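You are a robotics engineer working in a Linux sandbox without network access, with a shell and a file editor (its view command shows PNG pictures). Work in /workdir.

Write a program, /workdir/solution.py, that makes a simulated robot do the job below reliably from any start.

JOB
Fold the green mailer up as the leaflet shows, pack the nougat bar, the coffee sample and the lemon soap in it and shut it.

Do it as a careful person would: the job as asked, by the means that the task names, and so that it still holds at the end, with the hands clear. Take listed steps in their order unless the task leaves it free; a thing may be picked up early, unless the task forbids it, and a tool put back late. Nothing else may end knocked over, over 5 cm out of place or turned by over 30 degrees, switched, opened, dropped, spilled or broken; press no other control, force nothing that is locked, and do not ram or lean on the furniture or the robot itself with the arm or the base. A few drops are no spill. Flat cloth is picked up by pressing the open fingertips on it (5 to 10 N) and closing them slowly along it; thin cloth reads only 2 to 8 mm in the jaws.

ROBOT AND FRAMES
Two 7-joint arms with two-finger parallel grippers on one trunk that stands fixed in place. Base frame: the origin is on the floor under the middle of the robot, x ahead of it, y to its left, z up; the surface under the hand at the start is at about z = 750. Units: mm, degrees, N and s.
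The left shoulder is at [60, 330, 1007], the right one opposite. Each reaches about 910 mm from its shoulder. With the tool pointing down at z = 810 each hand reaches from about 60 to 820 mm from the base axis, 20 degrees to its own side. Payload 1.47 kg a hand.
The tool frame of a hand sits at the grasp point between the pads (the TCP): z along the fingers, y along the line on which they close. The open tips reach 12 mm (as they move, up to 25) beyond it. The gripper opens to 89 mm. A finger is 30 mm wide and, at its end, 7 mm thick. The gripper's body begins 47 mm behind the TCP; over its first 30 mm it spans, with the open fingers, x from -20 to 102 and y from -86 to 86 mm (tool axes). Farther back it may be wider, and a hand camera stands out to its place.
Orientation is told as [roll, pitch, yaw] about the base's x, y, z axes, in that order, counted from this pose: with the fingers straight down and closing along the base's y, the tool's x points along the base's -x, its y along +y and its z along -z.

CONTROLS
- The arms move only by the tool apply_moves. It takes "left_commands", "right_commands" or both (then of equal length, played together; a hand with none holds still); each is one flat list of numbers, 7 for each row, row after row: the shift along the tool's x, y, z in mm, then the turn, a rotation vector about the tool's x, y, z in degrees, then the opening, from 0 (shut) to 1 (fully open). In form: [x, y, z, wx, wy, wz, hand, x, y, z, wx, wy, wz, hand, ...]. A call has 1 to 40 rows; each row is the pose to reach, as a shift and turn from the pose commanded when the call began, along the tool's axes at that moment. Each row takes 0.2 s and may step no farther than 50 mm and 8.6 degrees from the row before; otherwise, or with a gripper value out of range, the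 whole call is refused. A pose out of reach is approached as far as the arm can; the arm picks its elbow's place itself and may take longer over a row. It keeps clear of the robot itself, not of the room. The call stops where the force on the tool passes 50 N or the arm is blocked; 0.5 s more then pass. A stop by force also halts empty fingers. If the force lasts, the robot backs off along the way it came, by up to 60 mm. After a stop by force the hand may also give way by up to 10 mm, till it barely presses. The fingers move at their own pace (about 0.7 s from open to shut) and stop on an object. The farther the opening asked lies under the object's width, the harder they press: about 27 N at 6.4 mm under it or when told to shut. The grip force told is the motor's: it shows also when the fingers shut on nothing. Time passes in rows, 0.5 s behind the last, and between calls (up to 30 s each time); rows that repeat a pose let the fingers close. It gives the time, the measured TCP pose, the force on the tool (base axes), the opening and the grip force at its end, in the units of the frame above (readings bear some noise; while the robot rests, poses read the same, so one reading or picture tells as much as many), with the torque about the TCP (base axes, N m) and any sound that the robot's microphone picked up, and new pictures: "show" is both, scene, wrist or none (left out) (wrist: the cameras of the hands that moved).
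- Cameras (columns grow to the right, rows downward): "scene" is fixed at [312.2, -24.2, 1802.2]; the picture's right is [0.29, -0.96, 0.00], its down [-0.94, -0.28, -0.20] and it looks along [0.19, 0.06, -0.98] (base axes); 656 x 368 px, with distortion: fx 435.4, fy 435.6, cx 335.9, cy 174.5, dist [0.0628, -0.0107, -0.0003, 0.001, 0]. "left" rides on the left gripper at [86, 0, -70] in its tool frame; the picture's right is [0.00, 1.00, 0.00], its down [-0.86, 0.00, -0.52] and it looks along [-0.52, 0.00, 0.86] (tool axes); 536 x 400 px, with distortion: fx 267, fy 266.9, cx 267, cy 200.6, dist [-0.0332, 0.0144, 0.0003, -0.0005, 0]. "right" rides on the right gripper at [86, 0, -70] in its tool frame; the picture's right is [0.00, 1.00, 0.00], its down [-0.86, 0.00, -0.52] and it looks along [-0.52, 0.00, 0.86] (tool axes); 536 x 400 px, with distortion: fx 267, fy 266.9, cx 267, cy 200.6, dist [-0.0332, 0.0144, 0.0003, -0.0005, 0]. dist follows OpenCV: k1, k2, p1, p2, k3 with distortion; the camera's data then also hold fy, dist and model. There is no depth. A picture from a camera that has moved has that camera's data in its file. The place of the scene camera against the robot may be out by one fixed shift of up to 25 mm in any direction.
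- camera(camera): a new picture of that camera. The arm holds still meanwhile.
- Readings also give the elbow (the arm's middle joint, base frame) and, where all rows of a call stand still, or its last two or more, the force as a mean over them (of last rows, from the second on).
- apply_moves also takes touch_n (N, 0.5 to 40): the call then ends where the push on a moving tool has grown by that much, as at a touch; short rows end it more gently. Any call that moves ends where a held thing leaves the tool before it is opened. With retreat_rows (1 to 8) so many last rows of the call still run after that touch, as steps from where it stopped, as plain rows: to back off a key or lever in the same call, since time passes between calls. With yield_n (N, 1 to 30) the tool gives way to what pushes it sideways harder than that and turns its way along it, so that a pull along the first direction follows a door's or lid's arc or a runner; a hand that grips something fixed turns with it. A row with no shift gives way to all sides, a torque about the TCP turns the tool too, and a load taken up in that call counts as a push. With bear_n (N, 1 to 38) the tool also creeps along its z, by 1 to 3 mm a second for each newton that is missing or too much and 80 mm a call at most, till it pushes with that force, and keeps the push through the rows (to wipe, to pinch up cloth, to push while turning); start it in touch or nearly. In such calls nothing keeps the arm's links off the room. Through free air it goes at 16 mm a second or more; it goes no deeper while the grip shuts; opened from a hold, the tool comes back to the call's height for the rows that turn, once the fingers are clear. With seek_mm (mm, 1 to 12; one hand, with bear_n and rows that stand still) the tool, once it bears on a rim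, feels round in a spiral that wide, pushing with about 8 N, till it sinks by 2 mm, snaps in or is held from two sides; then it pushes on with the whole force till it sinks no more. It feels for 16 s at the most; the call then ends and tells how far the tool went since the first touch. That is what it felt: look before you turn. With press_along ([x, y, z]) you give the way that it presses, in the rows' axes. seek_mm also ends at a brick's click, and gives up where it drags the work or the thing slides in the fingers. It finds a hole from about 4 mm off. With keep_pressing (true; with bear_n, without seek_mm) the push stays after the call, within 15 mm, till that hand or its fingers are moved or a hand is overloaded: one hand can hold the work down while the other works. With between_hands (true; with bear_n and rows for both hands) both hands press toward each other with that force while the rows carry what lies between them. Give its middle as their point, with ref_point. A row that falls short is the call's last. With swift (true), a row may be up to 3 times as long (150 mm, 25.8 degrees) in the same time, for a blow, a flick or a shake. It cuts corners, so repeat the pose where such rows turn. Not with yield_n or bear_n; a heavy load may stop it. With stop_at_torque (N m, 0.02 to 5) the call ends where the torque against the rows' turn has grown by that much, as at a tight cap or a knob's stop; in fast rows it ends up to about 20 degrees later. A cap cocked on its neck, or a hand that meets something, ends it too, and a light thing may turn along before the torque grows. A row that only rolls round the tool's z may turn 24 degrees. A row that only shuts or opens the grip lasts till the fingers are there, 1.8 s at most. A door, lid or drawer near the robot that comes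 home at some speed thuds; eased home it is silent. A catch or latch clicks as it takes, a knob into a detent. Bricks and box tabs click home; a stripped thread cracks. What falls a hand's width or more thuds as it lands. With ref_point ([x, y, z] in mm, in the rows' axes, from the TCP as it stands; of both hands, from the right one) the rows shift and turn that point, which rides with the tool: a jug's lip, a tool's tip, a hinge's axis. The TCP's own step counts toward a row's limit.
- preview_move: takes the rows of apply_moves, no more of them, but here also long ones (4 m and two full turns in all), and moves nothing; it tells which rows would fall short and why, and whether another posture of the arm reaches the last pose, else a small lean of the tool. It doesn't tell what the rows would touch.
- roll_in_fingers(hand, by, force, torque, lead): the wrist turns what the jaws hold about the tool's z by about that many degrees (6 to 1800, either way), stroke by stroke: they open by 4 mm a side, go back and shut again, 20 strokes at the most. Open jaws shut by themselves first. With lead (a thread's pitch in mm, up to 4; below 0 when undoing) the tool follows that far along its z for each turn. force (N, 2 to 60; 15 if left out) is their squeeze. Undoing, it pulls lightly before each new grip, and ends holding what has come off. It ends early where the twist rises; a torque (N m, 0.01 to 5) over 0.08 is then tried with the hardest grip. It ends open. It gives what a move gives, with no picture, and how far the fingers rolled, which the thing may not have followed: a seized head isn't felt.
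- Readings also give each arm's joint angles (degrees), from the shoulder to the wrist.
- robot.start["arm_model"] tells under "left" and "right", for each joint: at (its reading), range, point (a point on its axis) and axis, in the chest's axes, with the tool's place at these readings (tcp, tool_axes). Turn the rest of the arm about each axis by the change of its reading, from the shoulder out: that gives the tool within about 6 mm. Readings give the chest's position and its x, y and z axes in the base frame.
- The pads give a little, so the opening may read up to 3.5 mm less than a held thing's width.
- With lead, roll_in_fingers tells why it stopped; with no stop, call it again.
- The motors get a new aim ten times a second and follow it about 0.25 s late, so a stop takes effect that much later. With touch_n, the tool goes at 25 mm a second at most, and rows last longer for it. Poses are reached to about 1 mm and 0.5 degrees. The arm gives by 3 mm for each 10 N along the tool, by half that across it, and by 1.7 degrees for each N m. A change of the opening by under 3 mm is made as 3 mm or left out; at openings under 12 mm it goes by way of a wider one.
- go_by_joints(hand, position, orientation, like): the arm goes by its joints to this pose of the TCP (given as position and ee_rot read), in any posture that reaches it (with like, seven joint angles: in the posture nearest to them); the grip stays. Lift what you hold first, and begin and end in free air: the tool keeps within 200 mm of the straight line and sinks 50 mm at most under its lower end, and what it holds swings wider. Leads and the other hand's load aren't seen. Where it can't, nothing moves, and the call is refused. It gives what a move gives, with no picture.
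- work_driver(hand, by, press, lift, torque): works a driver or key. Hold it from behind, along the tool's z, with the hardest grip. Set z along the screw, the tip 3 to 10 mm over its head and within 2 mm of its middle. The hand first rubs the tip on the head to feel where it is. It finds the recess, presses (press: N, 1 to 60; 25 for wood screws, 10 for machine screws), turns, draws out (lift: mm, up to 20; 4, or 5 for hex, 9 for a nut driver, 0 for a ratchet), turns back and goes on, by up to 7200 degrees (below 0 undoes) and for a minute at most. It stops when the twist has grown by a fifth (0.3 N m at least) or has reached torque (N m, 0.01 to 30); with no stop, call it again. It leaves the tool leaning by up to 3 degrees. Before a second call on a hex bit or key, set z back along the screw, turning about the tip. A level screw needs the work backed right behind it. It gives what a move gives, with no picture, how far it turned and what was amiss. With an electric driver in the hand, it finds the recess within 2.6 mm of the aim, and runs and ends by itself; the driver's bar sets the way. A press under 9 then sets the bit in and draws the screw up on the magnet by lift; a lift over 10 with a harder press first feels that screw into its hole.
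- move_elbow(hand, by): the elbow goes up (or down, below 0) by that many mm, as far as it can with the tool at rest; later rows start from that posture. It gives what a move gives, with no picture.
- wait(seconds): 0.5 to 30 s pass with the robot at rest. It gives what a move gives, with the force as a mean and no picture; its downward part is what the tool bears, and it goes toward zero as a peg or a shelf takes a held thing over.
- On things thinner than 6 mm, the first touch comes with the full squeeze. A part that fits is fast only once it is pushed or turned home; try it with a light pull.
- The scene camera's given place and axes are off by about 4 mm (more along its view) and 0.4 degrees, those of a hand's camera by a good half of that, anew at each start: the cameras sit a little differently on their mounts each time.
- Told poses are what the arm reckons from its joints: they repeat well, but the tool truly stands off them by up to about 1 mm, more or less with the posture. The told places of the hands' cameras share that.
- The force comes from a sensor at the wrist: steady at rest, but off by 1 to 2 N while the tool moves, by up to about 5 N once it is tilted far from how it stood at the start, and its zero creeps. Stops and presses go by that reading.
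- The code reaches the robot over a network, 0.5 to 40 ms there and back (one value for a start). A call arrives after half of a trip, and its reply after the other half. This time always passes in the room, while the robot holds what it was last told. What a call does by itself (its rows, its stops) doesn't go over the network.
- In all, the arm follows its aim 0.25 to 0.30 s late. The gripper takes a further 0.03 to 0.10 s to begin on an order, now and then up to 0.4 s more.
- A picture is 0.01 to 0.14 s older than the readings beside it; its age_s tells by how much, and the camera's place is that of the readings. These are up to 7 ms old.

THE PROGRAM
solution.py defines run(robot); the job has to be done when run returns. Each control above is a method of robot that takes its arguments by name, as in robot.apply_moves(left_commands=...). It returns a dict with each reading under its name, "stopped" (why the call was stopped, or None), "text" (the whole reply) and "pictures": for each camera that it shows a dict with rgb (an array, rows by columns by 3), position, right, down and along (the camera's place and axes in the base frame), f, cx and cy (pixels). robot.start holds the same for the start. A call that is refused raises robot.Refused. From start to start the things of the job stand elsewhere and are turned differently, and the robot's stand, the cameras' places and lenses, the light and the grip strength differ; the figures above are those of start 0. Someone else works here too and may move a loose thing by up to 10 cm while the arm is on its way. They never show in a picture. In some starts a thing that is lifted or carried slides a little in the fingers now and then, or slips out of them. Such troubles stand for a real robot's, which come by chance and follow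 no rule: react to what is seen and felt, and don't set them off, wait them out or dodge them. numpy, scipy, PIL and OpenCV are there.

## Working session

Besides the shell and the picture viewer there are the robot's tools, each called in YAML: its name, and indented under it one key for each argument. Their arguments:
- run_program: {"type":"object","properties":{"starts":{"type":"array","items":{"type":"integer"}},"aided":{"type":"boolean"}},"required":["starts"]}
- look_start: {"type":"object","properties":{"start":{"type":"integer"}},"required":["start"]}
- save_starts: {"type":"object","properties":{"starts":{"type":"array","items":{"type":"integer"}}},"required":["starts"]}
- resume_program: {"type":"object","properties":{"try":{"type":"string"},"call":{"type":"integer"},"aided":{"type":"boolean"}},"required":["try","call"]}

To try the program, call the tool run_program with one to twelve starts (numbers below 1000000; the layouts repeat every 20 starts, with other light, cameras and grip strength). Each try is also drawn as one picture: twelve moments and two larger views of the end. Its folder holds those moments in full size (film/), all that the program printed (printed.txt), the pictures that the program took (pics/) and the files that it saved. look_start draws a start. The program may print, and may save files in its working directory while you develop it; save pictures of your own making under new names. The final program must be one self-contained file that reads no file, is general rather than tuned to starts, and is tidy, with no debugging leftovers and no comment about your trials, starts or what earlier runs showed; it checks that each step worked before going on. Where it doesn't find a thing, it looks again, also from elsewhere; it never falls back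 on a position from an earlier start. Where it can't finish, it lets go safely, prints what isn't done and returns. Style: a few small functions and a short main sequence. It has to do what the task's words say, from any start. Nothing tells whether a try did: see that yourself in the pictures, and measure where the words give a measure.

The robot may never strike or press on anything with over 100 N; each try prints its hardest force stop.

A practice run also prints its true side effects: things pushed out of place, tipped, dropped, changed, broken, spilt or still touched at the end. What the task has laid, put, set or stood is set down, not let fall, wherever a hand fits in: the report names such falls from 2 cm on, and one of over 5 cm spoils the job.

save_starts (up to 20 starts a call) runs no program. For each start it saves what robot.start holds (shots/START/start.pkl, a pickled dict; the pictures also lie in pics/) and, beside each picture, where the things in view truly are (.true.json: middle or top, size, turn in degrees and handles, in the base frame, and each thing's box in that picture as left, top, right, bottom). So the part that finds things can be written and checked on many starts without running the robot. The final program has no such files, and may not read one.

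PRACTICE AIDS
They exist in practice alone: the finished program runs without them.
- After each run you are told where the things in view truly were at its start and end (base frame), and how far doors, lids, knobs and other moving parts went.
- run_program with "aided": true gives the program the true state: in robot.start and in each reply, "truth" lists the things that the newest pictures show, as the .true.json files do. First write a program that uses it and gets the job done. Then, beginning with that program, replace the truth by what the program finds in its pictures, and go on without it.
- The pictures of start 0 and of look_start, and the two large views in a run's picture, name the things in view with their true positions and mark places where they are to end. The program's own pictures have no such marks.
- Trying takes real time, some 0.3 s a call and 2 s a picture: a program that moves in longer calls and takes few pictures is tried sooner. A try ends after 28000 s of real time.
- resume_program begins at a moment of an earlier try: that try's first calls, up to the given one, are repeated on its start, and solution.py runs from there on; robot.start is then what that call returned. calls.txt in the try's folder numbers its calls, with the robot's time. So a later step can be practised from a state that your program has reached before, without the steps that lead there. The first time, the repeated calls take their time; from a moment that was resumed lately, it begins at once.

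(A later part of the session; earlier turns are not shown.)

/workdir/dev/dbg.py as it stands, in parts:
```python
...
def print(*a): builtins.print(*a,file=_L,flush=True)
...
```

```bash
cd /workdir; cat dev/prim.py dev/lid.py dev/pack.py
```

```text
NOSE, HEEL = (15, 0), (-15, 0)  # the edges of the fingertips toward and away from the camera


def rest(*hands):
    """Takes the hands up and aside, so that their next job starts from a known posture."""
    for h in hands:
        h.to(list(h.own(*h.home())), by=(0, 120 * max(h.pose()[1][0, 2], 0), 0))
    h.go()
    for h in hands:
        h.ease()


def hold(h, u, v, cam, lean, grip, force, point, z=3, high=130):
    """Comes down from above and keeps the card pressed on the table."""
    h.to((u, v, high), cam=cam, lean=lean, grip=grip, point=point).to((u, v, z + 6), point=point).go()
    h.to(by=(0, 0, -12), step=2).go(touch_n=2)
    h.to(rows=6).go(press=-UP, bear_n=force, keep_pressing=True)


def hold_floor(h):
    hold(h, 44, -4, 0, (20, 0), .4, 30, NOSE)


def let_go(h, z=130):
    h.to(by=(0, 0, 8), step=4).to((None, None, z)).go()


def lift_edge(h, edge, cam, lead=1):
    """Raises a flat edge a little: the leading finger lifts it by friction, the other then takes it over lower down."""
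    first, second = (15, lead), (15, -lead)
    d = np.array([np.cos(np.radians(cam)), np.sin(np.radians(cam)), 0])
    across = lead * np.cross(d, UP)
    start, roll = np.r_[edge, 0] + 25.4 * across - 9 * d, -12.5 * across[:2]
    h.to([*start[:2], 60], cam=cam + 7 * lead, lean=(0, 0), grip=.5, point=first).to([*start[:2], 6], point=first).go()
    h.to(by=(0, 0, -11), step=2).go(touch_n=2)
    for _ in range(12):
        if h.force() @ d > -2.5 and (h.tip(first) - start) @ d < 20:
            h.to(rows=3).go(press=d, bear_n=4)
    h.to(rows=2).go(press=d, bear_n=6.5)
    h.to(by=13 * UP, lean=list(roll), point=first, step=3, swing=3).go(press=d, bear_n=6.5)
    h.to(cam=cam - 2.5 * lead, point=first, swing=2).to(cam=cam - 7 * lead, point=second, swing=2).go(press=d, bear_n=6.5)
    return second, roll


def scoop(h):
    """Gets both fingers under the flat front edge. The wrist keeps to the middle between the shoulders."""
    d = np.array([0, 1, 0])
    finger, roll = lift_edge(h, (45, -114), 90, 1 if abs(h.rig.shape['y']) < 90 else -1)
    h.to(by=(0, 4, 15), lean=(roll[0], -25), point=finger, step=2, swing=3).go(press=d, bear_n=4)
    h.to(by=(0, 2, 5), cam=90, lean=(0, -45), point=finger, swing=3).go()
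    if h.force()[1] < -6.5 or h.tip(NOSE)[1] > -82:
        raise Failed('the fingers are not under the front edge')


def around(v0, sense, radius, angle, off=1.5):
    """(v, z) of a point on the outer face of a wall that rises from the crease at v0."""
    c, s = np.cos(np.radians(angle)), np.sin(np.radians(angle))
    return v0 + sense * (radius * c + off * s), 1.5 + radius * s - off * c


def crease_back(a, b):
    """Hand a lifts the floor against the back wall that b holds. Then b rocks the floor down, which raises the lid."""
    scoop(a)
    a.to((45, -100, 26), point=NOSE, step=4)
    for t in (15, 30, 45, 60, 72, 85):
        a.to((50, *around(59, -1, 150, t)), point=NOSE, step=10)
    a.go()
    for t in (70, 50, 30):
        a.to((50, *around(59, -1, 150, t)), point=NOSE, step=20)
    a.to((55, -100, 23), grip=.3, point=NOSE, step=20).go()
    let_go(b, 70)
    b.to((40, *around(59, -1, 48, 60, -3)), lean=(0, 0), grip=.7, point=HEEL)
    for t in (45, 30, 15):
        b.to((40, *around(59, -1, 48, t, -2)), point=HEEL, step=6)
    b.go()
    b.to((40, 12, 0), point=HEEL, step=3).go(touch_n=12)
    b.to(rows=6).go(press=-UP, bear_n=30, keep_pressing=True)


def flatten(h, sense, point):
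    """Bears on a wall that leans inward until it lies nearly flat, and keeps it there."""
    for force in (22, 26, 30, 33, *[36] * 8):
        h.to(rows=6).go(press=np.array([0, -.45 * sense, -1]), bear_n=force)
        if h.tip(point)[2] < (18 if sense > 0 else 20):
            break
    h.to(rows=4).go(press=-UP, bear_n=16, keep_pressing=True)


def raise_front(a):
    a.to((56, -82, 25), point=NOSE, step=3)
    for t in (70, 90, 105):
        a.to((54, *around(-59, -1, 42, t)), lean=(4, -40), point=NOSE, step=5)
    a.to((52, *around(-59, -1, 38, 120, 5)), lean=(0, -45), grip=.4, point=HEEL, step=5)
    a.to((52, *around(-59, -1, 45, 133)), lean=(0, -50), point=HEEL, step=3).go()
    flatten(a, -1, HEEL)


def behind(u, radius, angle):
    """Where the middle of the shut fingertips is when they lie against the back wall or the lid from behind."""
    t = np.radians(angle)
    return u, *around(59, 1, radius, angle, 1.5 + 6.5 * np.sin(t) + 15 * abs(np.cos(t)))


def raise_back(b):
    """Reaches under the raised lid from the side, swings it up, and bears the back wall down toward the floor."""
    b.to((200, 100, 150), cam=180, lean=(30, 0), grip=0)
    b.to((105, behind(0, 203, 26)[1], 140), lean=(75, 0)).to(behind(100, 203, 26)).to(behind(58, 203, 26), step=20).go()
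    for t in (40, 55, 70, 85, 100, 110):
        b.to(behind(58, 203, t), step=18)
    b.go()
    b.to((45, *around(59, 1, 175, 110, 8)), lean=(30, 15)).to((10, *around(59, 1, 130, 110, 7)), lean=(10, 25))
    b.to((-45, *around(59, 1, 52, 110, 7)), lean=(6, 30), step=15).go()
    for t in (122, 135):
        b.to((-45, *around(59, 1, 52, t, 4)), step=4)
    b.go()
    flatten(b, 1, (0, 0))


def release_walls(a, b):
    for t in (150, 135, 120, 105, 90):
        a.to((52, *around(-59, -1, 45, t, 1.5 + max(0, 30 * np.sin(np.radians(130 - t))))), point=HEEL, rows=3)
        b.to((-45, *around(59, 1, 50, t, 7)), rows=3)
    a.to(by=(0, -25, 10)).to((60, -100, 90), lean=(0, -20)).to((110, -60, 150), lean=(10, 0))
    b.to((-30, 90, 44), lean=(15, 30)).to((40, 118, 40), lean=(22, 27)).to((200, 135, 50), lean=(30, 15))
    b.to((210, 20, 150), cam=90, lean=(10, 0)).go()


def fold_ear(h, sense):
    """Sweeps the front (-1) or back (1) ear round till it nearly lies on its wall, as it springs back by half."""
    if sense > 0:
        way, end, back = [(180, 118, 70, 30, 0), (130, 118, 13, 30, 0), (130, 104, 13, 30, 0), (141, 68, 13, 22, 0)], 38, -22
    else:
        way, end, back = [(124, 126, 75, 0, 18), (124, 126, 13, 0, 18), (124, 104, 13, 0, 14), (141, 68, 13, 5, 8)], 32, 8
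    way += [(143, 54, 13, 14, 0), (138, 40, 13, 20, 0), (126, 27, 13, 20, 0), (108, 18, 13, 20, 0),
            (80, 18, 17, 20, back / 2), (62, 27, 21, 18, back), (54, end, 21, 18, back)]
    for step, (u, v, z, *lean) in zip([35, 12] + [7] * len(way), way):
        h.to((u, sense * v, z), cam=0, lean=lean, grip=0, step=step)
    h.go()
    h.to((56, sense * 8, 24), lean=(18, back / 3), step=7).to((68, sense * 5, 76), step=7).to((150, 0, 110), lean=(15, 0)).go()


def on_flap(outer, inner, radius):
    """(u, z) on the outer face of the inner wall, for the outer wall's angle and the bend of its top."""
    angles = np.radians(outer + np.array([0, inner / 2, inner, inner - 90]))
    return (93.2, 1.5) + (58.2, 6.6, radius, 1.5) @ np.c_[np.cos(angles), np.sin(angles)]


def crease_side(h):
    """Pushes the flat side flap's edge inward, so that it buckles where the inner wall begins."""
    finger, _ = lift_edge(h, (213, 0), 180)
    h.to(by=(-4, 0, 8), lean=(0, 0), point=finger, step=2, swing=3).go()
    for t in (30, 45, 60, 75, 88):
        u, z = on_flap(0, t, 56) - (0, 11)
        h.to((u, 0 if t > 30 else None, z), cam=180, point=NOSE if t > 30 else finger, step=4, swing=3)
    h.go()
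    h.to((185, 0, 36), point=NOSE, step=10).to((215, 0, 25), point=NOSE, step=10).to((230, 0, 70), point=NOSE).go()


def close_side(h):
    """One finger raises the outer wall by the inner one and takes that over the ears; both end astride the two."""
    def pose(lean, back):
        return tilted(90, (back, 0, 0), (0, lean, 0))
    h.to((240, 16, 200)).to((240, 16, 120)).to((240, 16, 50), grip=0, **pose(36, 20))
    h.to((222, 16, 16)).to((190, 16, 17), step=8, **pose(42, 22))
    for outer, inner, lean, width in ((0, 62, 45, 0), (8, 78, 45, 0), (25, 80, 50, 30), (45, 80, 54, 58), (62, 82, 54, 62),
                                      (78, 85, 45, 59), (86, 95, 33, 57), (88, 112, 18, 50), (90, 135, 5, 38), (90, 158, 0, 24)):
        u, z = on_flap(outer, inner, 40 if inner < 130 else 35)
        h.to((u - 3.2 * np.cos(np.radians(lean)), 16, z + 3.2 * np.sin(np.radians(lean))), grip=width / FULL,
             point=(0, -1), step=6, **pose(lean, 38 if outer else 30))
    h.to((91, 16, 26), grip=24 / FULL, rows=5)
    h.limber((3, 2, 1) if h.side * h.rig.shape['y'] > 70 else (1, 2, 3)).go()


def lock_side(h):
    """The fingers pinch the tabs over their slots, then let them drop while the palm bears on the doubled wall."""
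    for force in (22, 22, 28, 28, 34, 34):
        h.to(grip=26 / FULL, rows=2).to(rows=7).go(press=-UP, bear_n=18)
        h.to(rows=4).to(grip=0, rows=3).to(rows=4).go(press=-UP, bear_n=7)
        if h.read('opening') < 5:
            break
        h.to(by=(np.clip((h.force()[0] + 4) / 3.2, -3, 3), 0, 0), rows=4).go(press=-UP, bear_n=7)
        if h.read('opening') < 11:
            h.to(rows=4).to(grip=13 / FULL).to(rows=4).to(grip=20 / FULL, rows=3).go(press=-UP, bear_n=force)
            h.to(rows=6).go(press=-UP, bear_n=max(32, force + 4))
        if h.clicks >= 2:
            break
    h.to(by=(0, 0, 10), grip=.35, step=4).to(by=(0, -10, 70)).to((210, -10, 170), lean=(-8, -38)).go()


def on_lid(u, along, off, back):
    """A place along the lid from its hinge and off its inner face, while the lid leans so far behind upright."""
    c, s = np.cos(np.radians(back)), np.sin(np.radians(back))
    return u, 59 + along * s - off * c, 59.5 + along * c + off * s


def hold_wall(h, spot, at=(90, -5, 36), grasp=tilted(90, (42, 0, 0))):
    """Takes the tray by a wall, which squares it to the hand, and slides it to a new place."""
    h.to((*at[:2], 110), grip=.45, **grasp).to(at, step=15).to(grip=0, rows=5).to(rows=2).go()
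    if not 1.5 < h.read('opening') < 14:
        raise Failed('the wall is not in the fingers')
    h.rig.shape.update(zip(POSE, spot))
    h.to(at, step=8, swing=3, **grasp).go()


def leave_wall(h):
    h.to(grip=.4, rows=3).to(by=(0, 0, 45), step=15).to((150, -10, 130), lean=(0, -20)).go()
    rest(h)


def bend_wing(h):
    """Pinches the wing and turns it about its crease, leaning the lid back meanwhile to keep the wrist in reach."""
    def pose(bend, back, out=0):
        t, r = np.radians(bend), 24 + .82 * out
        return dict(at=on_lid(81 + r * np.cos(t), 76 + .57 * out, r * np.sin(t), back), point=NOSE,
                    **tilted(180, (0, 55, 0), (0, 0, -bend), (-back, 0, 0)))
    h.to(grip=.7, **pose(0, 27, 80)).to(**pose(0, 27), step=15).to(grip=0, rows=5).to(rows=2).go()
    for bend in range(10, 141, 10):
        h.to(**pose(bend, np.interp(bend, (0, 80, 140), (27, 45, 38))), swing=5.5)
    h.go()
    for bend in range(125, 79, -15):
        h.to(**pose(bend, np.interp(bend, (80, 110, 140), (35, 41, 38))))
    h.to(grip=.25, rows=3).to(**pose(80, 35, 70), step=15).go()


def squeeze_wing(h):
    """Forks the lid's edge from behind and squeezes the wing nearly flat on the lid, till it keeps a right angle."""
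    def pose(u, off, swing, width):
        return dict(at=on_lid(u, 64, off, 27), point=(15, 1), grip=width / FULL, **tilted(180, (0, 55, 0), (0, 0, swing), (-27, 0, 0)))
    h.to(**pose(170, -30, 15, 46)).to(**pose(110, -45, 32, 46)).to(**pose(72, -36, 32, 46), step=15)
    h.to(**pose(72, -5, 32, 46), step=6).to(**pose(60, -5, 14, 36), swing=3).to(**pose(47, -5, 0, 30), swing=3, step=6)
    h.to(**pose(47, -5, 0, 11), rows=4).to(rows=3).go()
    h.rig.last = h.rig.robot.wait(seconds=12)
    h.to(**pose(50, -5, 0, 34), rows=4).to(**pose(100, -8, 10, 40), step=8).to(**pose(160, -10, 10, 40)).go()


def bend_tuck(h):
    """Pinches the tuck flap by its end and turns it about its crease."""
    def pose(bend, back, radius=14):
        t = np.radians(bend)
        return dict(at=on_lid(35, 115.6 + radius * np.cos(t), radius * np.sin(t), back), **tilted(180, (bend - back, 0, 0)))
    h.to(by=(0, 0, 70), grip=1).to(**pose(0, 22, 75)).to(**pose(0, 22), step=20).to(grip=0, rows=6).to(rows=2).go()
    for bend in range(16, 129, 16):
        h.to(**pose(bend, 22 + .42 * bend), swing=5)
    h.go()
    for bend in (112, 96, 80, 64):
        h.to(**pose(bend, 4 + .56 * bend))
    h.to(grip=.4, rows=3).to(**pose(64, 40, 90), step=20).go()


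def lower_lid(h):
    """The rear finger brings the lid down; the front finger bends the tuck flap in behind the front wall."""
    rear = (0, -1)

    def ride(slope, along, width, **options):
        return h.to(on_lid(10, along, -1.5 - 3.2 * np.sin(np.radians(slope)), slope - 90), grip=width / FULL, point=rear, **options)
    h.to((10, 153, 250), cam=0, lean=(0, 0), grip=.9, point=rear).to((10, 153, 150), point=rear, step=20)
    h.to((10, 100, 150), point=rear, step=10).go()
    for slope in (100, 90, 80, 70, 62, 55, 48, 40, 30):
        ride(slope, 95, 76, step=6)
    h.go()
    for slope, along, width, rows in ((30, 82, 61, 4), (30, 50, 55, 7), (24, 50, 55, 3), (17, 50, 57, 3), (10, 65, 72, 5), (3, 95, 60, 6)):
        ride(slope, along, width, rows=rows).go()
    ride(-1, 95, 60, step=1.5).to(rows=3).go()
    h.to(by=(0, 0, 30), step=5).to(by=(0, 0, 100)).go()


PLACES = {'nougat bar': (0, 0, 3, 180), 'coffee sample': (31, 0, 21, 270), 'lemon soap': (-33, 0, 21, 270)}


def sight(g, name):
    """Brings the nearer hand over an item, lined up with it. Looks round anew where it isn't found."""
    views, zone = g.overview, abs(GRID[..., 0] - g.edge - 270) < 260
    for _ in range(9):
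        score, x, y, heading = max(search_item(v, g.mounts[v.name], name, zone) for v in views)
        if score < .42:
            rest(*g.hands)
            views = views_around(g, STATIONS)
            rest(*g.hands)
            continue
        h = g.right if y < g.shape['y'] else g.left
        u, v, _ = h.own(x, y)
        cam = (h.side * (heading - g.shape['heading']) + 25) % 180 + 65
        settled = len(views) == 1 and np.hypot(*(h.tip() - (u, v, 0))[:2]) < 25
        h.to((None, None, max(h.tip()[2], 140))).to((u, v, 140), cam=cam, lean=(0, 0), grip=(SIZES[name][1] + 18) / FULL).go()
        if settled:
            return h
        views = [g.view(h.name)]
    raise Failed(f'the {name} is not found')


def pick(h, width):
    """Feels for what the item lies on and grips just above that; tells whether it is held."""
    h.to((None, None, 34), step=25).go()
    h.to((None, None, -3), step=4).go(touch_n=4)
    if h.tip()[2] < 17:
        h.to(by=(0, 0, 3)).to(grip=(width - 4) / FULL, rows=3).to(rows=3).go()
    return h.read('finger_force') > 3.5


def carry(h, u, v, z, cam):
    """Takes the held item low to the tray, over its side wall in front of the wing, and down till it rests."""
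    h.holding = True
    h.to((None, None, 40), step=12).to((215, -25, 40), cam=cam).to((175, -25, 82)).to((u, -25, 82)).to((u, v, 78))
    if not h.to((u, v, z + 22), step=12).go():
        h.to((u, v, z), step=2).go(touch_n=2.5)
    h.holding = False


def likeness(h, name, z):
    """Looks into the tray from above; tells how much like the item its content looks."""
    g = h.rig
    h.to((None, -25, 150)).to((0, -20, 150), cam=270, grip=1).go()
    inside = (abs((GRID - g.origin[:2]) @ g.axes[:2, :2]) < (62, 38)).all(2)
    return search_item(g.view(h.name), g.mounts[h.name], name, inside, z + 9)[0]


def pack(g, name):
    (u, v, z, cam), width = PLACES[name], SIZES[name][1]
    rest(*g.hands)
    h = sight(g, name)
    if pick(h, width):
        carry(h, h.side * u, v, z, cam)
    over_tray, held = abs(h.tip()[0]) < 130, h.read('finger_force') > 3.5
    h.to(grip=max(h.grip, (width + 6) / FULL), rows=3).to((None, None, 90), step=15).to((None, None, 150)).go()
    if not (over_tray and likeness(h, name, z) > (.25 if held else .42)):
        raise Failed(f'the {name} is not in the tray')
```

```bash
cd /workdir; grep -n -A60 "== 8" runs/078_start13/log.txt | cut -c1-230 | head -90; cat dev/M dev/F dev/R dev/V dev/C
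```

```text
236:== 8 fold_tuck 715.0 left
237-rest            717s |l 230.0 41.0 290.1 F -0.1 0.5 -0.1 |r 346.4 38.2 290.0 F 0.6 1.4 0.0 | 
238-hold_wall       728s |r 90.2 -3.9 34.7 F 0.6 1.0 -0.5 op9.7/28 | riw=94 
239-hold_wall       728s |r 90.4 -3.6 34.7 F 0.7 1.2 -0.4 op9.7/28 | 
240-bend_tuck       735s |l 34.9 107.5 180.6 F 0.2 0.8 0.0 op2.9/25 | l=-22 tf=-0 
241-bend_tuck       739s |l 34.3 162.3 105.3 F 2.8 2.5 14.6 op7.6/28 | bw=87 l=-70 tf=116 
242-bend_tuck       742s |l 35.5 96.4 231.3 F 0.4 0.1 -0.5 | bw=90 l=-36 tf=60 
243-rest            744s |l 230.0 87.4 290.8 F -0.2 0.7 -0.6 | 
244-leave_wall      749s |r 149.6 -9.5 129.1 F 0.3 1.3 -0.2 | rwt=85 
245-rest            752s |r 344.1 80.2 289.5 F 0.5 1.1 -0.2 | 
246-observe         757s |l 174.3 10.7 209.3 F 0.1 0.6 -0.2 |r 176.6 10.1 209.9 F 0.3 1.3 0.1 | 
247-SEE lr n405 r0.008 at 401 76 -0.1 err 0.1 0.8 -0.1 f=90(90) b=91(90) l=-37(-35) t=2(60)
248-fold_tuck: the tuck flap is not bent
249-clear_hands     759s |r 176.9 10.0 209.9 F 0.4 1.3 0.2 | 
250-clear_hands     760s |r 176.9 10.0 209.9 F 0.4 1.3 0.2 | 
251-rest            761s |r 346.0 39.1 289.6 F 0.6 1.4 0.0 | 
252-clear_hands     764s |l 173.9 10.0 209.3 F 0.2 0.4 -0.2 | 
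253-clear_hands     765s |l 173.9 10.0 209.3 F 0.1 0.3 -0.2 | 
254-rest            766s |l 230.6 39.7 290.2 F 0.1 0.3 0.1 | 
255-rest            769s |l 230.1 37.9 289.8 F 0.3 0.4 -0.1 |r 345.3 39.0 290.6 F 0.7 1.1 -0.2 | 
256-hold_wall       777s |r 88.9 -3.9 37.2 F 0.4 0.7 0.5 op9.7/28 | riw=95 
257-hold_wall       778s |r 89.0 -3.9 37.2 F 0.5 -0.0 2.6 op9.7/28 | 
258-bend_tuck       785s |l 36.4 113.6 185.4 F 1.5 6.3 9.0 op10.8/25 | bw=91 l=-37 tf=41 BOX -1 -3 2 y1 t0 
259-bend_tuck       789s |l 34.7 163.3 99.9 F -0.0 0.9 7.1 op9.1/21 | bw=86 l=-80 tf=116 
260-bend_tuck       792s |l 34.9 96.9 230.1 F 0.5 0.7 -0.4 | bw=90 l=-40 tf=63 
261-rest            794s |l 230.6 88.2 289.6 F 0.5 0.5 -0.4 | liw=92 
262-leave_wall      799s |r 149.3 -9.7 130.3 F 0.4 1.5 0.1 | rwt=84 
263-rest            802s |r 344.6 80.1 290.6 F 0.7 1.2 -0.2 | 
264-observe         806s |l 175.0 11.1 209.8 F 0.5 0.5 -0.3 |r 175.0 8.9 208.9 F 0.7 1.1 0.1 | 
265-SEE lr n377 r0.008 at 400 78 0.2 err 0.5 0.8 0.2 f=90(90) b=91(90) l=-41(-40) t=15(63)
266-fold_tuck: the tuck flap is not bent
267-clear_hands     808s |l 173.3 12.2 209.8 F 0.2 0.5 -0.2 | 
268-clear_hands     809s |l 173.3 12.2 209.8 F 0.4 0.4 -0.1 | 
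269-rest            810s |l 229.9 40.0 289.3 F 0.2 0.5 -0.2 | 
270-clear_hands     814s |r 176.8 8.8 209.2 F 0.6 1.0 0.0 | 
271-clear_hands     814s |r 176.8 8.7 209.2 F 0.5 1.0 0.0 | 
272-rest            816s |r 347.9 39.2 290.7 F 0.2 1.5 1.0 | 
273-rest            819s |l 229.8 40.0 289.6 F 0.4 0.5 -0.2 |r 348.2 38.2 290.6 F 0.4 1.7 0.1 | 
274-hold_wall       827s |r 89.4 -5.9 36.8 F 0.6 1.2 -0.3 op9.7/28 | riw=97 
275-hold_wall       827s |r 89.3 -5.6 36.8 F 0.6 1.2 -0.3 op9.7/28 | 
276-bend_tuck       834s |l 35.7 112.3 183.7 F 0.4 6.4 6.9 op12.3/27 | bw=91 tf=52 BOX -1 -2 2 y0 t0 
277-bend_tuck       838s |l 35.0 161.4 98.5 F 0.3 -0.1 4.4 op8.4/16 | bw=86 l=-84 tf=116 
278-bend_tuck       841s |l 35.0 95.7 229.3 F 0.4 0.7 -0.7 | bw=90 l=-44 tf=65 
279-rest            843s |l 230.4 88.7 290.0 F 0.1 0.5 -0.3 | 
280-leave_wall      848s |r 150.0 -11.3 130.9 F 0.5 1.3 0.1 | rwt=82 
281-rest            850s |r 348.0 79.8 290.1 F 0.4 1.6 0.0 | 
282-observe         854s |l 174.8 9.5 209.6 F 0.3 0.1 0.0 |r 175.1 10.4 209.9 F 0.5 1.4 0.2 | 
283-SEE lr n406 r0.008 at 400 79 -0.0 err -0.2 1.2 -0.0 f=91(90) b=90(90) l=-44(-43) t=26(65)
284-fold_tuck: the tuck flap is not bent
285-clear_hands     856s |r 176.4 10.9 210.1 F 0.6 1.4 0.2 | 
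286-clear_hands     857s |r 176.4 10.9 210.1 F 0.7 1.4 0.2 | 
287-rest            859s |r 349.6 40.2 289.4 F 0.6 1.2 0.3 | 
288-clear_hands     862s |l 173.3 10.2 209.4 F 0.2 0.2 -0.2 | 
289-clear_hands     863s |l 173.3 10.2 209.5 F 0.3 0.5 -0.2 | 
290-rest            864s |l 231.1 39.8 289.9 F 0.3 0.3 -0.2 | 
291-rest            867s |l 229.5 40.8 290.8 F 0.2 0.6 0.1 |r 349.1 40.4 290.2 F 0.4 1.1 0.0 | 
292-hold_wall       874s |r 89.9 -3.5 35.8 F 0.4 1.0 -0.1 op9.7/28 | riw=98 
293-hold_wall       875s |r 89.9 -3.5 35.8 F 0.4 1.0 0.0 op9.7/28 | 
294-bend_tuck       881s |l 35.0 110.2 182.6 F 0.9 5.0 6.2 op13.7/24 | bw=91 l=-40 tf=59 
295-bend_tuck       885s |l 34.4 161.2 97.9 F 0.2 0.2 4.4 op8.0/20 | bw=87 l=-86 tf=116 
296-bend_tuck       889s |l 34.9 95.3 229.0 F 0.3 0.7 -0.6 | bw=90 l=-46 tf=66 
#!/bin/bash
# dev build: dev/M [run prefix for checkpoints] [last stage] [tries]; final build: dev/F
cd /workdir; dev/F; (printf "\nFROM='$1'; LAST=${2:-99}; TRIES=${3:-0}\n"; cat dev/dbg.py) >> solution.py; python3 -m py_compile solution.py
#!/bin/bash
cd /workdir/dev; cat core.py see.py prim.py lid.py flow.py pack.py main.py > ../solution.py; python3 -m py_compile ../solution.py
#!/bin/bash
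# brief of the runs with this prefix
for d in /workdir/runs/$1*; do echo "## $(basename $d) $(grep '^==' $d/log.txt | tail -1) $(grep '^edge' $d/log.txt)"; grep -v "left the tool" $d/log.txt | grep "!!\|FAIL\|^DONE\|^[a-z_]*: \|fall short" | sed 's/|.*|//' | cut -c1-${2:-200} | head -${3:-8}; tail -3 $d/printed.txt; done
#!/usr/bin/env python3
import cv2,glob,sys,numpy as np
r=sorted(glob.glob('/workdir/runs/*'))[-1]; f=sorted(glob.glob(r+'/pics/*.png'))
a=sys.argv[1:] or ['-3','-2','-1']; f=[f[int(i)] for i in a]; print([x.split('/')[-1] for x in f])
im=[cv2.imread(x) for x in f]; im=[cv2.resize(i,(int(i.shape[1]*400/i.shape[0]),400)) for i in im]
cv2.imwrite('/workdir/v/a.png',np.hstack(im))
#!/usr/bin/env python3
"resume points of a run: stage -> call"
import sys,glob,re
r=sorted(glob.glob('/workdir/runs/'+(sys.argv[1] if sys.argv[1:] else '')+'*'))[-1]
C=[l.split() for l in open(r+'/calls.txt') if l[0].isdigit()]
print(r.split('/')[-1],*[f'{l.split()[2]}:{max([c[0] for c in C if abs(float(c[1])-float(l.split()[3]))<.06 and c[3]!="camera"],key=int,default=0)}' for l in open(r+'/log.txt') if l[:2]=='=='])
```

```bash
cd /workdir; ls runs/078_start13/pics | tail -20; grep -h "SEE.* t=" runs/07*/log.txt | cut -c1-150 | head -40; python3 - <<'E'
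import cv2,glob,numpy as np
f=sorted(glob.glob('runs/078_start13/pics/*.png'))[-8:-6]; print(f)
cv2.imwrite('v/a.png',np.hstack([cv2.imread(x) for x in f]))
E
```

```text
324_left.json
324_left.png
325_right.json
325_right.png
341_left.json
341_left.png
342_right.json
342_right.png
366_left.json
366_left.png
367_right.json
367_right.png
391_left.json
391_left.png
392_right.json
392_right.png
416_left.json
416_left.png
417_right.json
417_right.png
SEE l+r 829s n506 r0.006 at 399 -2 -1.8 err 0.4 0.1 0.2 sd 0.4 0.4 | f=90~1(89) b=93~0(91) l=88~1(89) t=90~1(90) lw=90~1(99) rw=90~1(99)
SEE l+r 704s n341 r0.007 at 400 1 1.1 err 0.3 0.1 0.1 sd 0.4 0.3 | f=92~1(91) b=90~1(89) l=-35~1(-34) t=65~1(59) lw=102~2(100) rw=92~4(93)
SEE l+r 906s n229 r0.011 at 372 -43 -4.4 err -0.6 1.7 -0.4 sd 0.4 0.5 | f=93~1(91) b=92~1(91) l=61~2(36) t=90~1(65) lw=90~1(100) rw=90~1(92)
SEE rl n426 r0.004 at 400 -1 -0.2 err 0.3 -0.4 -0.2 f=91(90) b=90(89) l=-37(-36) t=64(59)
SEE lr n506 r0.007 at 401 -2 -0.9 err -0.1 0.7 0.1 f=90(89) b=93(91) l=88(89) t=90(90) lw=90(100) rw=90(100)
SEE rl n408 r0.005 at 435 -2 0.5 err -0.4 0.1 0.5 f=93(90) b=90(90) l=-36(-35) t=66(59)
SEE lr n467 r0.005 at 434 -3 -0.2 err -0.6 0.4 -0.2 f=93(89) b=92(91) l=91(89) t=90(91) lw=90(98) rw=90(98)
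SEE rl n396 r0.005 at 400 -3 0.5 err -0.2 0.1 0.5 f=91(90) b=91(90) l=-36(-35) t=65(60)
SEE lr n460 r0.010 at 401 -4 0.2 err -0.3 -0.9 0.2 f=90(89) b=93(91) l=88(89) t=90(90) lw=90(99) rw=90(100)
SEE lr n456 r0.005 at 400 -0 0.3 err 0.4 -0.1 0.3 f=90(90) b=90(89) l=-36(-35) t=64(59)
SEE lr n494 r0.008 at 402 -1 0.3 err 0.3 0.4 0.3 f=90(89) b=93(91) l=88(90) t=90(90) lw=90(102) rw=90(101)
SEE lr n405 r0.008 at 401 76 -0.1 err 0.1 0.8 -0.1 f=90(90) b=91(90) l=-37(-35) t=2(60)
SEE lr n377 r0.008 at 400 78 0.2 err 0.5 0.8 0.2 f=90(90) b=91(90) l=-41(-40) t=15(63)
SEE lr n406 r0.008 at 400 79 -0.0 err -0.2 1.2 -0.0 f=91(90) b=90(90) l=-44(-43) t=26(65)
SEE lr n390 r0.009 at 401 80 -0.0 err -0.5 0.7 -0.0 f=90(90) b=90(90) l=-46(-46) t=26(66)
SEE lr n452 r0.003 at 399 3 -0.2 err 0.4 0.2 -0.2 f=91(90) b=89(90) l=-35(-35) t=67(59)
SEE lr n503 r0.006 at 400 2 -0.5 err 0.3 0.3 0.5 f=90(89) b=92(91) l=88(89) t=90(90) lw=90(100) rw=90(99)
SEE lr n436 r0.004 at 401 1 0.3 err -0.3 0.1 0.3 f=91(90) b=90(89) l=-36(-35) t=64(59)
SEE lr n490 r0.008 at 402 0 0.2 err -0.7 1.5 0.2 f=90(89) b=93(91) l=88(90) t=90(90) lw=90(101) rw=90(99)
SEE rl n433 r0.004 at 400 -1 -0.2 err 0.7 0.5 -0.2 f=91(90) b=90(89) l=-37(-36) t=63(59)
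SEE lr n475 r0.009 at 401 -3 -0.4 err 0.1 0.2 -0.4 f=90(89) b=93(91) l=88(89) t=90(91) lw=90(99) rw=90(101)
['runs/078_start13/pics/341_left.png', 'runs/078_start13/pics/342_right.png']
```

View /workdir/v/a.png

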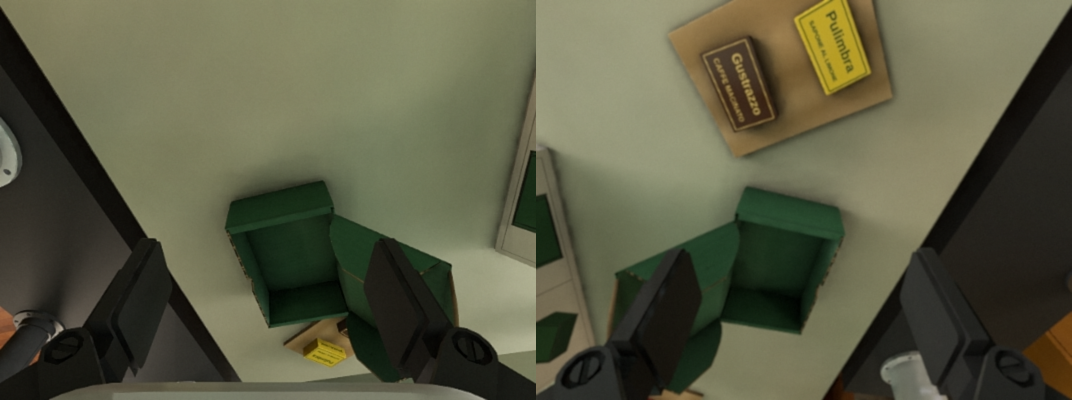

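```bash
cd /workdir; grep -n -B14 -A22 '!!STOP' runs/078_start3/log.txt | cut -c1-210 | head -80; grep -n -B3 -A3 '!!STOP' runs/078_start15/log.txt | cut -c1-210 | head -30; tail -5 runs/078_start15/printed.txt
```

```text
26-lift_edge       69s |r 48.7 -129.9 6.4 F 0.7 -4.9 0.4 | bw=4 BOX 3 4 5 y0 t4 
27-lift_edge       71s |r 44.7 -129.6 6.0 F 0.8 -7.9 1.5 | BOX 3 5 5 y0 t4 
28-scoop           73s |r 45.3 -121.8 13.6 F 0.7 -6.0 -0.7 | bw=8 fw=2 BOX 3 5 10 y0 t8 
29-scoop           75s |r 46.8 -110.6 11.4 F -0.7 -1.2 -2.3 | bw=9 BOX 3 6 11 y0 t9 
30-crease_back     81s |r 50.3 33.8 140.6 F -0.9 -2.1 -2.2 | bw=82 fw=4 BOX 3 56 60 y0 t82 
31-crease_back     84s |r 54.7 -111.0 12.8 F -0.6 -0.4 -1.4 | bw=34 fw=1 BOX 3 15 35 y0 t34 
32-let_go          85s |l -0.5 92.3 62.7 F 0.2 0.2 -0.3 | bw=32 BOX 2 11 34 y0 t33 
33-crease_back     88s |l 39.7 27.9 15.4 F 0.3 0.2 0.0 | BOX 2 3 13 y0 t11 
34-crease_back     90s |l 39.0 29.7 11.2 F 0.4 0.9 3.8 | fw=3 low=2 BOX 2 4 12 y0 t10 touch 
35-crease_back     92s |l 37.4 30.9 2.1 F 3.9 -8.2 29.9 op65.2/12 | fw=26 BOX 4 6 1 y1 t0 
36-raise_front     98s |r 51.7 -21.4 46.5 F -1.2 -3.7 -1.2 | fw=124 BOX 4 9 1 y2 t0 
37-flatten         100s |r 50.3 -10.6 35.5 F 1.1 -5.2 14.4 | fw=143 lfe=-16 low=0 rfe=-16 BOX 4 9 1 y2 t0 
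38-flatten         102s |r 49.8 -7.2 30.7 F 1.8 -5.4 18.1 op36.5/4 | fw=152 lfe=-46 rfe=-46 BOX 4 9 1 y2 t0 
39-flatten         103s |r 50.0 -5.5 27.0 F 0.1 -2.0 13.3 | fw=159 lfe=-70 rfe=-70 BOX 4 9 1 y2 t0 
40:observe         105s |l 53.4 31.8 54.2 F 0.3 0.5 -0.3 | fw=161 lfe=-74 rfe=-74 BOX 4 9 1 y2 t0 !!STOP:row 5 (left hand): the held thing left the tool; the commanded pose is now the measured one 
41-observe         109s |l 174.8 10.0 209.1 F 0.2 0.3 -0.2 | lfe=-75 rfe=-75 BOX 4 9 1 y2 t0 
42-SEE l n232 r0.002 at 458 30 1.5 err 1.4 0.6 -0.5 f=151(162) b=33(31) l=-1(0)
43-raise_back      117s |l 57.4 249.7 74.7 F 0.4 0.4 -0.6 op0.0/22 | 
44-raise_back      121s |l 57.6 1.8 196.5 F -0.1 1.5 -0.9 op0.0/23 | bw=105 l=8 tf=1 
45-raise_back      125s |l -44.4 48.7 53.4 F 0.8 2.3 1.4 op0.0/23 | bw=107 l=1 
46-raise_back      127s |l -45.1 30.5 43.8 F -0.5 9.3 1.7 op0.0/23 | bw=127 l=-13 tf=-2 
47-flatten         129s |l -45.7 23.1 35.4 F 3.4 4.1 17.9 op0.0/22 | bw=139 l=-30 rbe=-5 
48-flatten         131s |l -45.9 20.3 31.4 F 4.0 4.7 24.1 op0.0/22 | bw=144 l=-38 rbe=-16 
49-flatten         132s |l -46.1 18.4 28.7 F 5.6 3.3 29.1 op0.0/22 | bw=148 l=-43 rbe=-26 
50-flatten         134s |l -46.0 17.0 26.2 F 7.7 2.1 34.0 op0.0/22 | bw=152 lfe=-76 l=-47 rbe=-38 rfe=-76 
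51-flatten         136s |l -46.0 14.4 20.7 F 7.8 1.9 33.4 op0.0/22 | bw=159 lbe=-62 l=-56 rbe=-62 
52-flatten         138s |l -46.0 13.4 17.5 F 7.4 2.7 37.3 op0.0/22 | bw=163 lbe=-79 l=-61 rbe=-79 
53-flatten         139s |l -46.1 13.7 18.9 F 0.6 11.0 15.4 op0.0/22 | 
54-release_walls   147s |l 210.3 16.6 143.9 F 0.1 0.3 -0.3 op0.0/23 |r 111.9 -62.5 144.3 F 0.3 0.5 -0.2 | fw=97 lbe=-41 l=-27 rfe=-44 BOX 1 -3 1 y0 t0 
55-rest            149s |l 240.5 -11.3 290.8 F -0.0 0.6 -0.6 op0.0/23 |r 299.5 -26.1 289.1 F 0.4 0.2 0.1 | lfe=-44 BOX 1 -3 1 y0 t0 
56-observe         155s |l 174.9 9.7 210.0 F 0.2 0.3 -0.4 |r 175.2 10.8 208.8 F -0.1 0.2 0.1 | rbe=-41 BOX 1 -3 1 y0 t0 
57-SEE lr n451 r0.010 at 455 28 1.9 err 0.1 0.4 -0.1 f=100(97) b=91(162) l=-26(-27) lfe=-46(-44) lbe=-42(-41) rfe=-43(-44) rbe=-38(-41)
58-== 2 fold_ears 155.1 right
59-hold            158s |l 29.9 -4.6 13.9 F 0.1 0.1 0.3 | bw=91 
60-hold            160s |l 29.8 -4.4 8.2 F 0.3 0.1 0.2 | fw=95 touch 
61-hold            162s |l 29.5 -3.2 7.2 F 4.9 -8.6 30.8 op37.6/9 | bw=88 
62-observe         163s |r 175.9 11.0 208.9 F 0.0 0.3 -0.3 | 
63-SEE r n172 r0.015 at 456 26 1.8 err 0.9 -1.8 -0.2 f=98(95) b=88(88) l=-26(-27)
64-fold_ear        172s |r 75.6 -19.2 16.4 F 0.5 0.8 -0.6 op0.0/21 | fw=89 rfe=129 
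65-fold_ear        173s |r 55.5 -29.9 19.7 F 0.5 1.1 -0.1 op0.0/22 | fw=87 rfe=154 
66-fold_ear        177s |r 151.5 1.1 108.7 F -0.0 -0.2 -0.2 op0.0/21 | fw=83 rfe=78 
67-fold_ear        186s |r 60.0 34.4 20.9 F 2.9 -1.2 1.4 op0.0/22 | bw=82 fw=92 rbe=151 rfe=113 
68-fold_ear        186s |r 55.5 39.2 20.4 F 0.8 -0.9 1.6 op0.0/21 | rbe=158 
69-fold_ear        190s |r 151.5 1.1 109.0 F 0.1 -0.0 -0.3 op0.0/22 | fw=91 rbe=82 rfe=78 
70-observe         192s |r 175.9 11.3 209.6 F 0.0 0.3 0.5 | 
71-SEE r n178 r0.009 at 458 27 1.6 err 1.7 0.4 -0.4 f=93(91) b=83(82) l=-28(-28) rfe=78(78) rbe=84(82)
72:let_go          194s |l 31.1 -7.3 71.6 F -0.4 -0.0 -0.6 | !!STOP:row 5 (left hand): the held thing left the tool; the commanded pose is now the measured one 
73-let_go          195s |l 28.6 -3.6 129.9 F 0.4 0.3 -0.7 | 
74-rest            198s |l 243.3 -9.1 290.1 F 0.1 -0.2 -0.6 |r 297.8 -24.7 289.6 F 0.0 0.1 0.2 | 
75-== 3 fold_ears 202.8 left
76-hold            207s |r 30.1 -4.2 14.2 F 0.2 0.1 -0.4 | 
77-hold            208s |r 29.6 -4.6 8.2 F 0.1 0.1 0.0 | touch 
78-hold            210s |r 28.8 -2.4 7.3 F 5.7 -8.3 29.9 op37.2/8 | 
79-observe         213s |l 174.9 10.1 209.8 F 0.2 0.2 -0.2 | 
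80-SEE l n175 r0.009 at 458 30 2.0 err 1.4 1.8 -0.0 f=94(91) b=82(82) l=-27(-28)
81-fold_ear        222s |l 74.8 -20.7 18.4 F 0.5 0.7 -0.3 op0.0/23 | fw=90 lfe=132 
82-fold_ear        224s |l 54.7 -31.5 21.1 F 0.8 0.9 0.1 op0.0/22 | fw=88 lfe=156 
83-fold_ear        228s |l 149.9 0.6 109.9 F -0.0 0.3 0.0 op0.0/22 | fw=80 lfe=80 
84-fold_ear        237s |l 58.4 33.1 22.5 F 0.9 0.5 2.1 op0.0/23 | bw=77 fw=90 lbe=150 lfe=110 
85-fold_ear        237s |l 53.7 38.4 20.8 F 0.1 -0.4 -0.3 op0.0/23 | fw=92 lbe=157 lfe=81 
86-fold_ear        241s |l 149.9 0.4 109.8 F 0.1 0.0 -0.2 op0.0/23 | bw=72 lbe=81 lfe=80 
87-observe         243s |l 175.3 11.1 210.0 F 0.1 0.0 -0.4 | 
88-SEE l n168 r0.004 at 461 30 2.5 err 2.8 0.5 0.5 f=93(92) b=74(72) l=-29(-28) lfe=78(80) lbe=81(81)
89:let_go          245s |r 32.5 -7.6 77.3 F 0.3 -0.2 -0.5 | BOX 1 -3 1 y-1 t0 !!STOP:row 5 (right hand): the held thing left the tool; the commanded pose is now the measured one 
90-let_go          246s |r 28.4 -4.5 129.7 F 0.2 -0.1 -0.6 | BOX 1 -3 1 y-1 t0 
91-rest            249s |l 240.7 -8.7 289.7 F 0.1 0.1 -0.5 |r 298.4 -34.2 290.7 F 0.0 0.0 -0.7 | BOX 1 -3 1 y-1 t0 
92-== 4 fold_side 253.4 right
93-observe         257s |l 175.2 10.2 209.8 F -0.3 -0.3 -0.1 |r 175.5 9.7 210.7 F -0.1 0.0 -0.2 | BOX 1 -3 1 y-1 t0 
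94-SEE rl n426 r0.004 at 459 29 1.8 err 0.5 1.0 -0.2 f=94(92) b=72(72) l=-27(-28)
95-rest            260s |l 241.2 -11.3 289.6 F 0.2 0.1 -0.3 | 
96-hold_wall       268s |r 34.7 -58.5 34.5 F -0.3 -0.9 4.6 op2.9/25 | fw=90 
97-hold_wall       270s |r 34.2 -58.3 34.4 F -0.9 0.1 2.5 op2.9/25 | 
98-make_room       273s |r 35.4 -58.0 93.9 F -0.3 -0.2 -0.2 | 
99-observe         276s |l 175.3 10.4 210.7 F 0.1 -0.2 -0.2 |r 175.5 10.3 210.9 F -0.2 -0.1 0.0 | 
100-SEE rl n427 r0.004 at 443 65 -0.4 err 0.7 1.2 -0.4 f=91(90) b=73(73) l=-27(-28)
101-hold            279s |l 29.9 -3.1 14.7 F -0.1 -0.1 -0.6 | 
102-hold            281s |l 30.6 -2.7 8.6 F 0.1 -0.3 0.0 | touch 
103-hold            283s |l 30.4 -1.5 7.5 F 3.3 -7.2 29.4 op37.2/6 | 
104-observe         284s |r 175.8 10.2 211.2 F -0.3 -0.2 -0.1 | 
105-SEE r n156 r0.007 at 443 64 -0.3 err 0.8 0.2 -0.3 f=92(90) b=73(73) l=-26(-28)
34-views_around    106s |l 169.5 30.4 268.9 F 0.3 0.1 -0.2 |r 170.2 30.9 269.8 F -1.0 -0.1 0.0 | BOX -3 2 1 y19 t0 
35-SEE lr n600 r0.001 at 361 -25 18.5 err 0.1 0.5 -0.5
36-drag            112s |l 99.4 -1.2 2.9 F 4.7 -1.4 11.5 op0.0/22 |r 101.1 1.1 2.4 F 1.7 -2.1 9.0 op0.0/22 | BOX -9 -0 1 y3 t0 
37:drag            115s |l 83.9 -12.2 3.1 F 1.1 0.1 2.2 op0.0/22 |r 112.8 30.0 2.5 F -0.6 -0.8 0.9 op0.0/22 | BOX 10 12 1 y22 t0 !!STOP:row 9 (right hand): the force on the tool passed its limit at 50 N (the re
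38-drag            117s |l 149.2 -1.0 199.4 F 0.0 -0.2 -0.3 op0.0/23 |r 150.0 1.0 199.6 F 0.0 -0.4 0.0 op0.0/23 | BOX 10 12 1 y22 t0 
39-views_around    118s |l 169.9 29.4 269.7 F 0.2 0.0 -0.1 |r 169.9 30.8 269.9 F -0.4 -0.3 -0.2 | BOX 5 6 1 y6 t0 
40-SEE lr n604 r0.001 at 360 -4 5.8 err 0.4 0.8 -0.2
--
68-flatten         187s |r 49.2 -9.7 32.4 F -0.4 -4.4 20.9 op36.9/3 | fw=148 lfe=-30 rfe=-30 BOX 6 8 1 y2 t0 
69-flatten         189s |r 49.3 -6.2 25.3 F -1.0 -4.0 21.4 | fw=160 lfe=-75 rfe=-75 BOX 6 8 1 y2 t0 
70-flatten         190s |r 49.4 -6.4 25.6 F -0.8 -3.5 16.5 | BOX 6 8 1 y2 t0 
71:observe         192s |l 53.9 31.4 56.2 F 0.4 0.0 -0.2 | BOX 6 8 1 y2 t0 !!STOP:row 5 (left hand): the held thing left the tool; the commanded pose is now the measured one 
72-observe         196s |l 175.4 10.4 209.7 F -0.0 0.1 -0.2 | BOX 6 8 1 y2 t0 
73-SEE l n216 r0.004 at 365 -2 3.6 err 0.8 2.8 0.6 f=155(162) b=32(30) l=-1(0)
74-raise_back      203s |l 58.4 249.6 74.3 F 0.9 1.6 -0.7 op0.0/23 | BOX 3 -0 1 y-1 t0 
--
100-fold_ear        278s |l 149.7 0.2 110.6 F -0.2 0.8 0.1 op0.0/23 | lbe=80 lfe=82 BOX 2 2 1 y-2 t0 
101-observe         280s |l 174.0 10.6 209.8 F 0.2 0.2 0.0 | BOX 2 2 1 y-2 t0 
102-SEE l n186 r0.005 at 366 -2 2.8 err 1.0 2.1 0.8 f=95(92) b=83(82) l=-28(-27) lfe=80(82) lbe=84(80)
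103:let_go          282s |r 31.3 -8.8 72.7 F -0.5 -0.6 -0.1 | BOX 2 -2 1 y-1 t0 !!STOP:row 5 (right hand): the held thing left the tool; the commanded pose is now the measured one 
104-let_go          283s |r 29.1 -3.8 130.3 F -0.4 -0.2 -0.2 | BOX 2 -2 1 y-1 t0 
105-rest            285s |l 267.7 88.2 289.0 F 0.1 0.3 0.2 |r 271.1 60.6 290.3 F -0.2 -0.2 0.1 | BOX 2 -2 1 y-1 t0 
106-== 3 fold_ears 290.0 right
--
117-fold_ear        328s |r 149.5 -0.8 110.2 F -0.2 -0.4 -0.5 op0.0/23 | bw=72 rbe=81 rfe=79 
118-observe         330s |r 174.9 9.4 210.7 F -0.3 -0.2 -0.1 | 
119-SEE r n166 r0.006 at 367 -5 1.9 err 2.4 -0.4 -0.1 f=92(90) b=74(72) l=-29(-28) rfe=79(79) rbe=83(81)
120:let_go          332s |l 35.4 -7.0 72.9 F 0.1 0.9 -1.0 | !!STOP:row 5 (left hand): the held thing left the tool; the commanded pose is now the measured one 
121-let_go          334s |l 32.1 -4.3 129.8 F 0.2 0.7 -0.3 | 
122-rest            337s |l 271.3 84.2 289.4 F 0.4 0.6 -0.4 |r 267.4 64.2 290.3 F -0.4 -0.3 0.2 | 
```

```bash
cd /workdir; grep -v "left the tool" runs/078_start3/log.txt | grep -n -B14 -A22 'limit at 50' | cut -c1-250 | head -60; grep "limit at 50" runs/078_start3/log.txt runs/078_start15/log.txt | cut -c100-400; grep -n "^47[0-9]\|^48[0-9]\| 47[0-9]\.[0-9]" runs/078_start3/calls.txt | cut -c1-200 | head
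```

```text
153-lift_edge       427s |l 234.2 2.7 0.2 F 4.8 1.1 -0.2 | 
154-lift_edge       428s |l 234.1 2.7 0.2 F 4.9 0.8 -0.2 | 
155-lift_edge       430s |l 233.3 3.1 7.8 F 4.9 0.7 0.1 | liw=3 low=3 lwt=3 
156-lift_edge       432s |l 232.8 -0.7 6.8 F 8.3 0.2 0.3 | 
157-crease_side     434s |l 229.6 -1.6 10.0 F 11.1 -2.5 2.1 | liw=11 low=-0 lwt=10 
158-crease_side     438s |l 172.8 0.9 52.2 F 1.8 0.7 0.6 | liw=72 low=4 lwt=15 
159-crease_side     441s |l 244.2 -0.9 69.4 F 0.1 -0.0 -0.3 | liw=34 lwt=4 
160-observe         446s |l 174.7 10.3 208.8 F 0.2 0.3 -0.2 | 
161-SEE l n181 r0.006 at 444 -33 0.0 err 1.5 -0.5 0.0 f=92(90) b=89(88) l=-30(-29) lt=5(4) li=35(34)
162-rest            448s |l 303.2 -2.8 288.9 F -0.3 0.1 0.4 | 
163-preview every row is in reach
164-close_side      460s |l 119.6 16.5 59.3 F 0.6 -1.3 1.6 | fw=88 lbe=88 lfe=88 liw=57 low=74 lwt=11 
165-close_side      469s |l 87.0 16.7 27.3 F -5.9 2.3 3.5 op24.9/3 | liw=134 lwt=28 
166-lock_side       472s |l 87.9 15.3 18.6 F -15.8 -2.2 23.9 | liw=124 lwt=40 
167:lock_side       473s |l 92.9 14.8 18.8 F 1.8 -2.6 7.6 | liw=127 BOX -4 0 1 y-0 t0 !!STOP:row 2 (right hand): the force on the tool passed its limit at 50 N (the readings are from after the 
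168-lock_side       474s |l 94.9 15.8 18.3 F -0.2 0.7 -3.6 op9.1/28 | liw=122 lwt=57 BOX -5 0 2 y-0 t0 
169-lock_side       478s |l 91.7 16.3 15.8 F 2.9 -3.8 22.5 | liw=107 lwt=69 BOX -4 0 1 y-0 t0 
170-lock_side       480s |l 91.3 16.2 15.4 F 3.8 -6.3 31.7 | BOX -4 0 1 y-0 t0 
171-lock_side       482s |l 91.5 16.5 16.1 F 2.7 -2.5 17.5 | BOX -4 0 1 y-0 t0 
172-lock_side       486s |l 92.8 16.5 16.6 F -0.0 4.5 7.9 op9.1/27 | liw=110 lwt=71 BOX -3 0 1 y-0 t0 
173-lock_side       487s |l 94.1 16.4 16.5 F 3.2 3.8 10.1 op9.1/28 | liw=108 lwt=72 BOX -4 1 2 y-0 t0 
174-lock_side       490s |l 90.7 16.6 14.1 F -0.9 -0.1 21.9 | liw=96 lwt=85 heard: click, click
175-lock_side       492s |l 89.6 16.7 13.5 F -0.6 -3.5 30.7 | liw=92 lwt=89 
176-lock_side       495s |l 209.8 -17.4 167.8 F -0.3 -0.1 0.2 | bw=89 fw=89 lwt=88 BOX -3 -2 1 y-0 t0 
177-rest            497s |l 302.9 70.8 290.8 F -0.3 -0.7 0.5 | BOX -3 -2 1 y-0 t0 
178-let_go          502s |r 28.3 -3.4 129.6 F 0.8 -0.7 -1.3 | BOX -3 -1 1 y-0 t0 
179-rest            504s |r 236.8 -2.6 290.2 F 0.6 -0.2 -1.5 | BOX -3 -1 1 y-0 t0 
180-== 6 fold_wing 506.8 left
181-observe         511s |l 175.3 9.9 210.3 F -0.1 -0.1 -0.4 |r 175.6 10.2 210.4 F 0.7 -0.1 -0.6 | BOX -3 -1 1 y-0 t0 
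182-SEE lr n387 r0.010 at 443 -29 -0.4 err -0.2 0.7 -0.4 f=91(89) b=89(89) l=-28(-30)
183-rest            514s |l 298.6 -5.0 289.8 F -0.1 -0.2 -0.1 |r 240.7 -1.6 290.0 F 0.5 -0.4 -0.5 | 
184-hold_wall       524s |r 90.2 -4.4 36.0 F -0.1 -1.2 -2.2 op9.7/28 | riw=92 
185-hold_wall       526s |r 90.2 -3.9 36.1 F -0.1 -0.7 -1.8 op9.7/28 | 
186-bend_wing       532s |l 113.7 88.6 117.0 F -0.0 0.6 -0.8 op2.9/24 | 
187-bend_wing       540s |l 57.7 82.8 124.1 F 2.8 0.5 1.0 op2.9/25 | llw=140 l=-37 
188-bend_wing       545s |l 96.8 45.8 196.1 F -0.1 -0.3 0.0 | bw=91 llw=71 l=-33 
189-squeeze_wing    553s |l 66.6 71.2 112.7 F 1.3 -0.2 -0.1 | llw=124 l=-27 BOX 1 1 2 y0 t1 
y-0 t0 !!STOP:row 2 (right hand): the force on the tool passed its limit at 50 N (the readings are from after the 
0 2.5 F -0.6 -0.8 0.9 op0.0/22 | BOX 10 12 1 y22 t0 !!STOP:row 9 (right hand): the force on the tool passed its limit at 50 N (the readings are from after the 
196:196 471.8 s apply_moves
197:197 472.7 s apply_moves
198:198 474.5 s apply_moves
199:199 478.0 s apply_moves
200:200 479.7 s apply_moves
```

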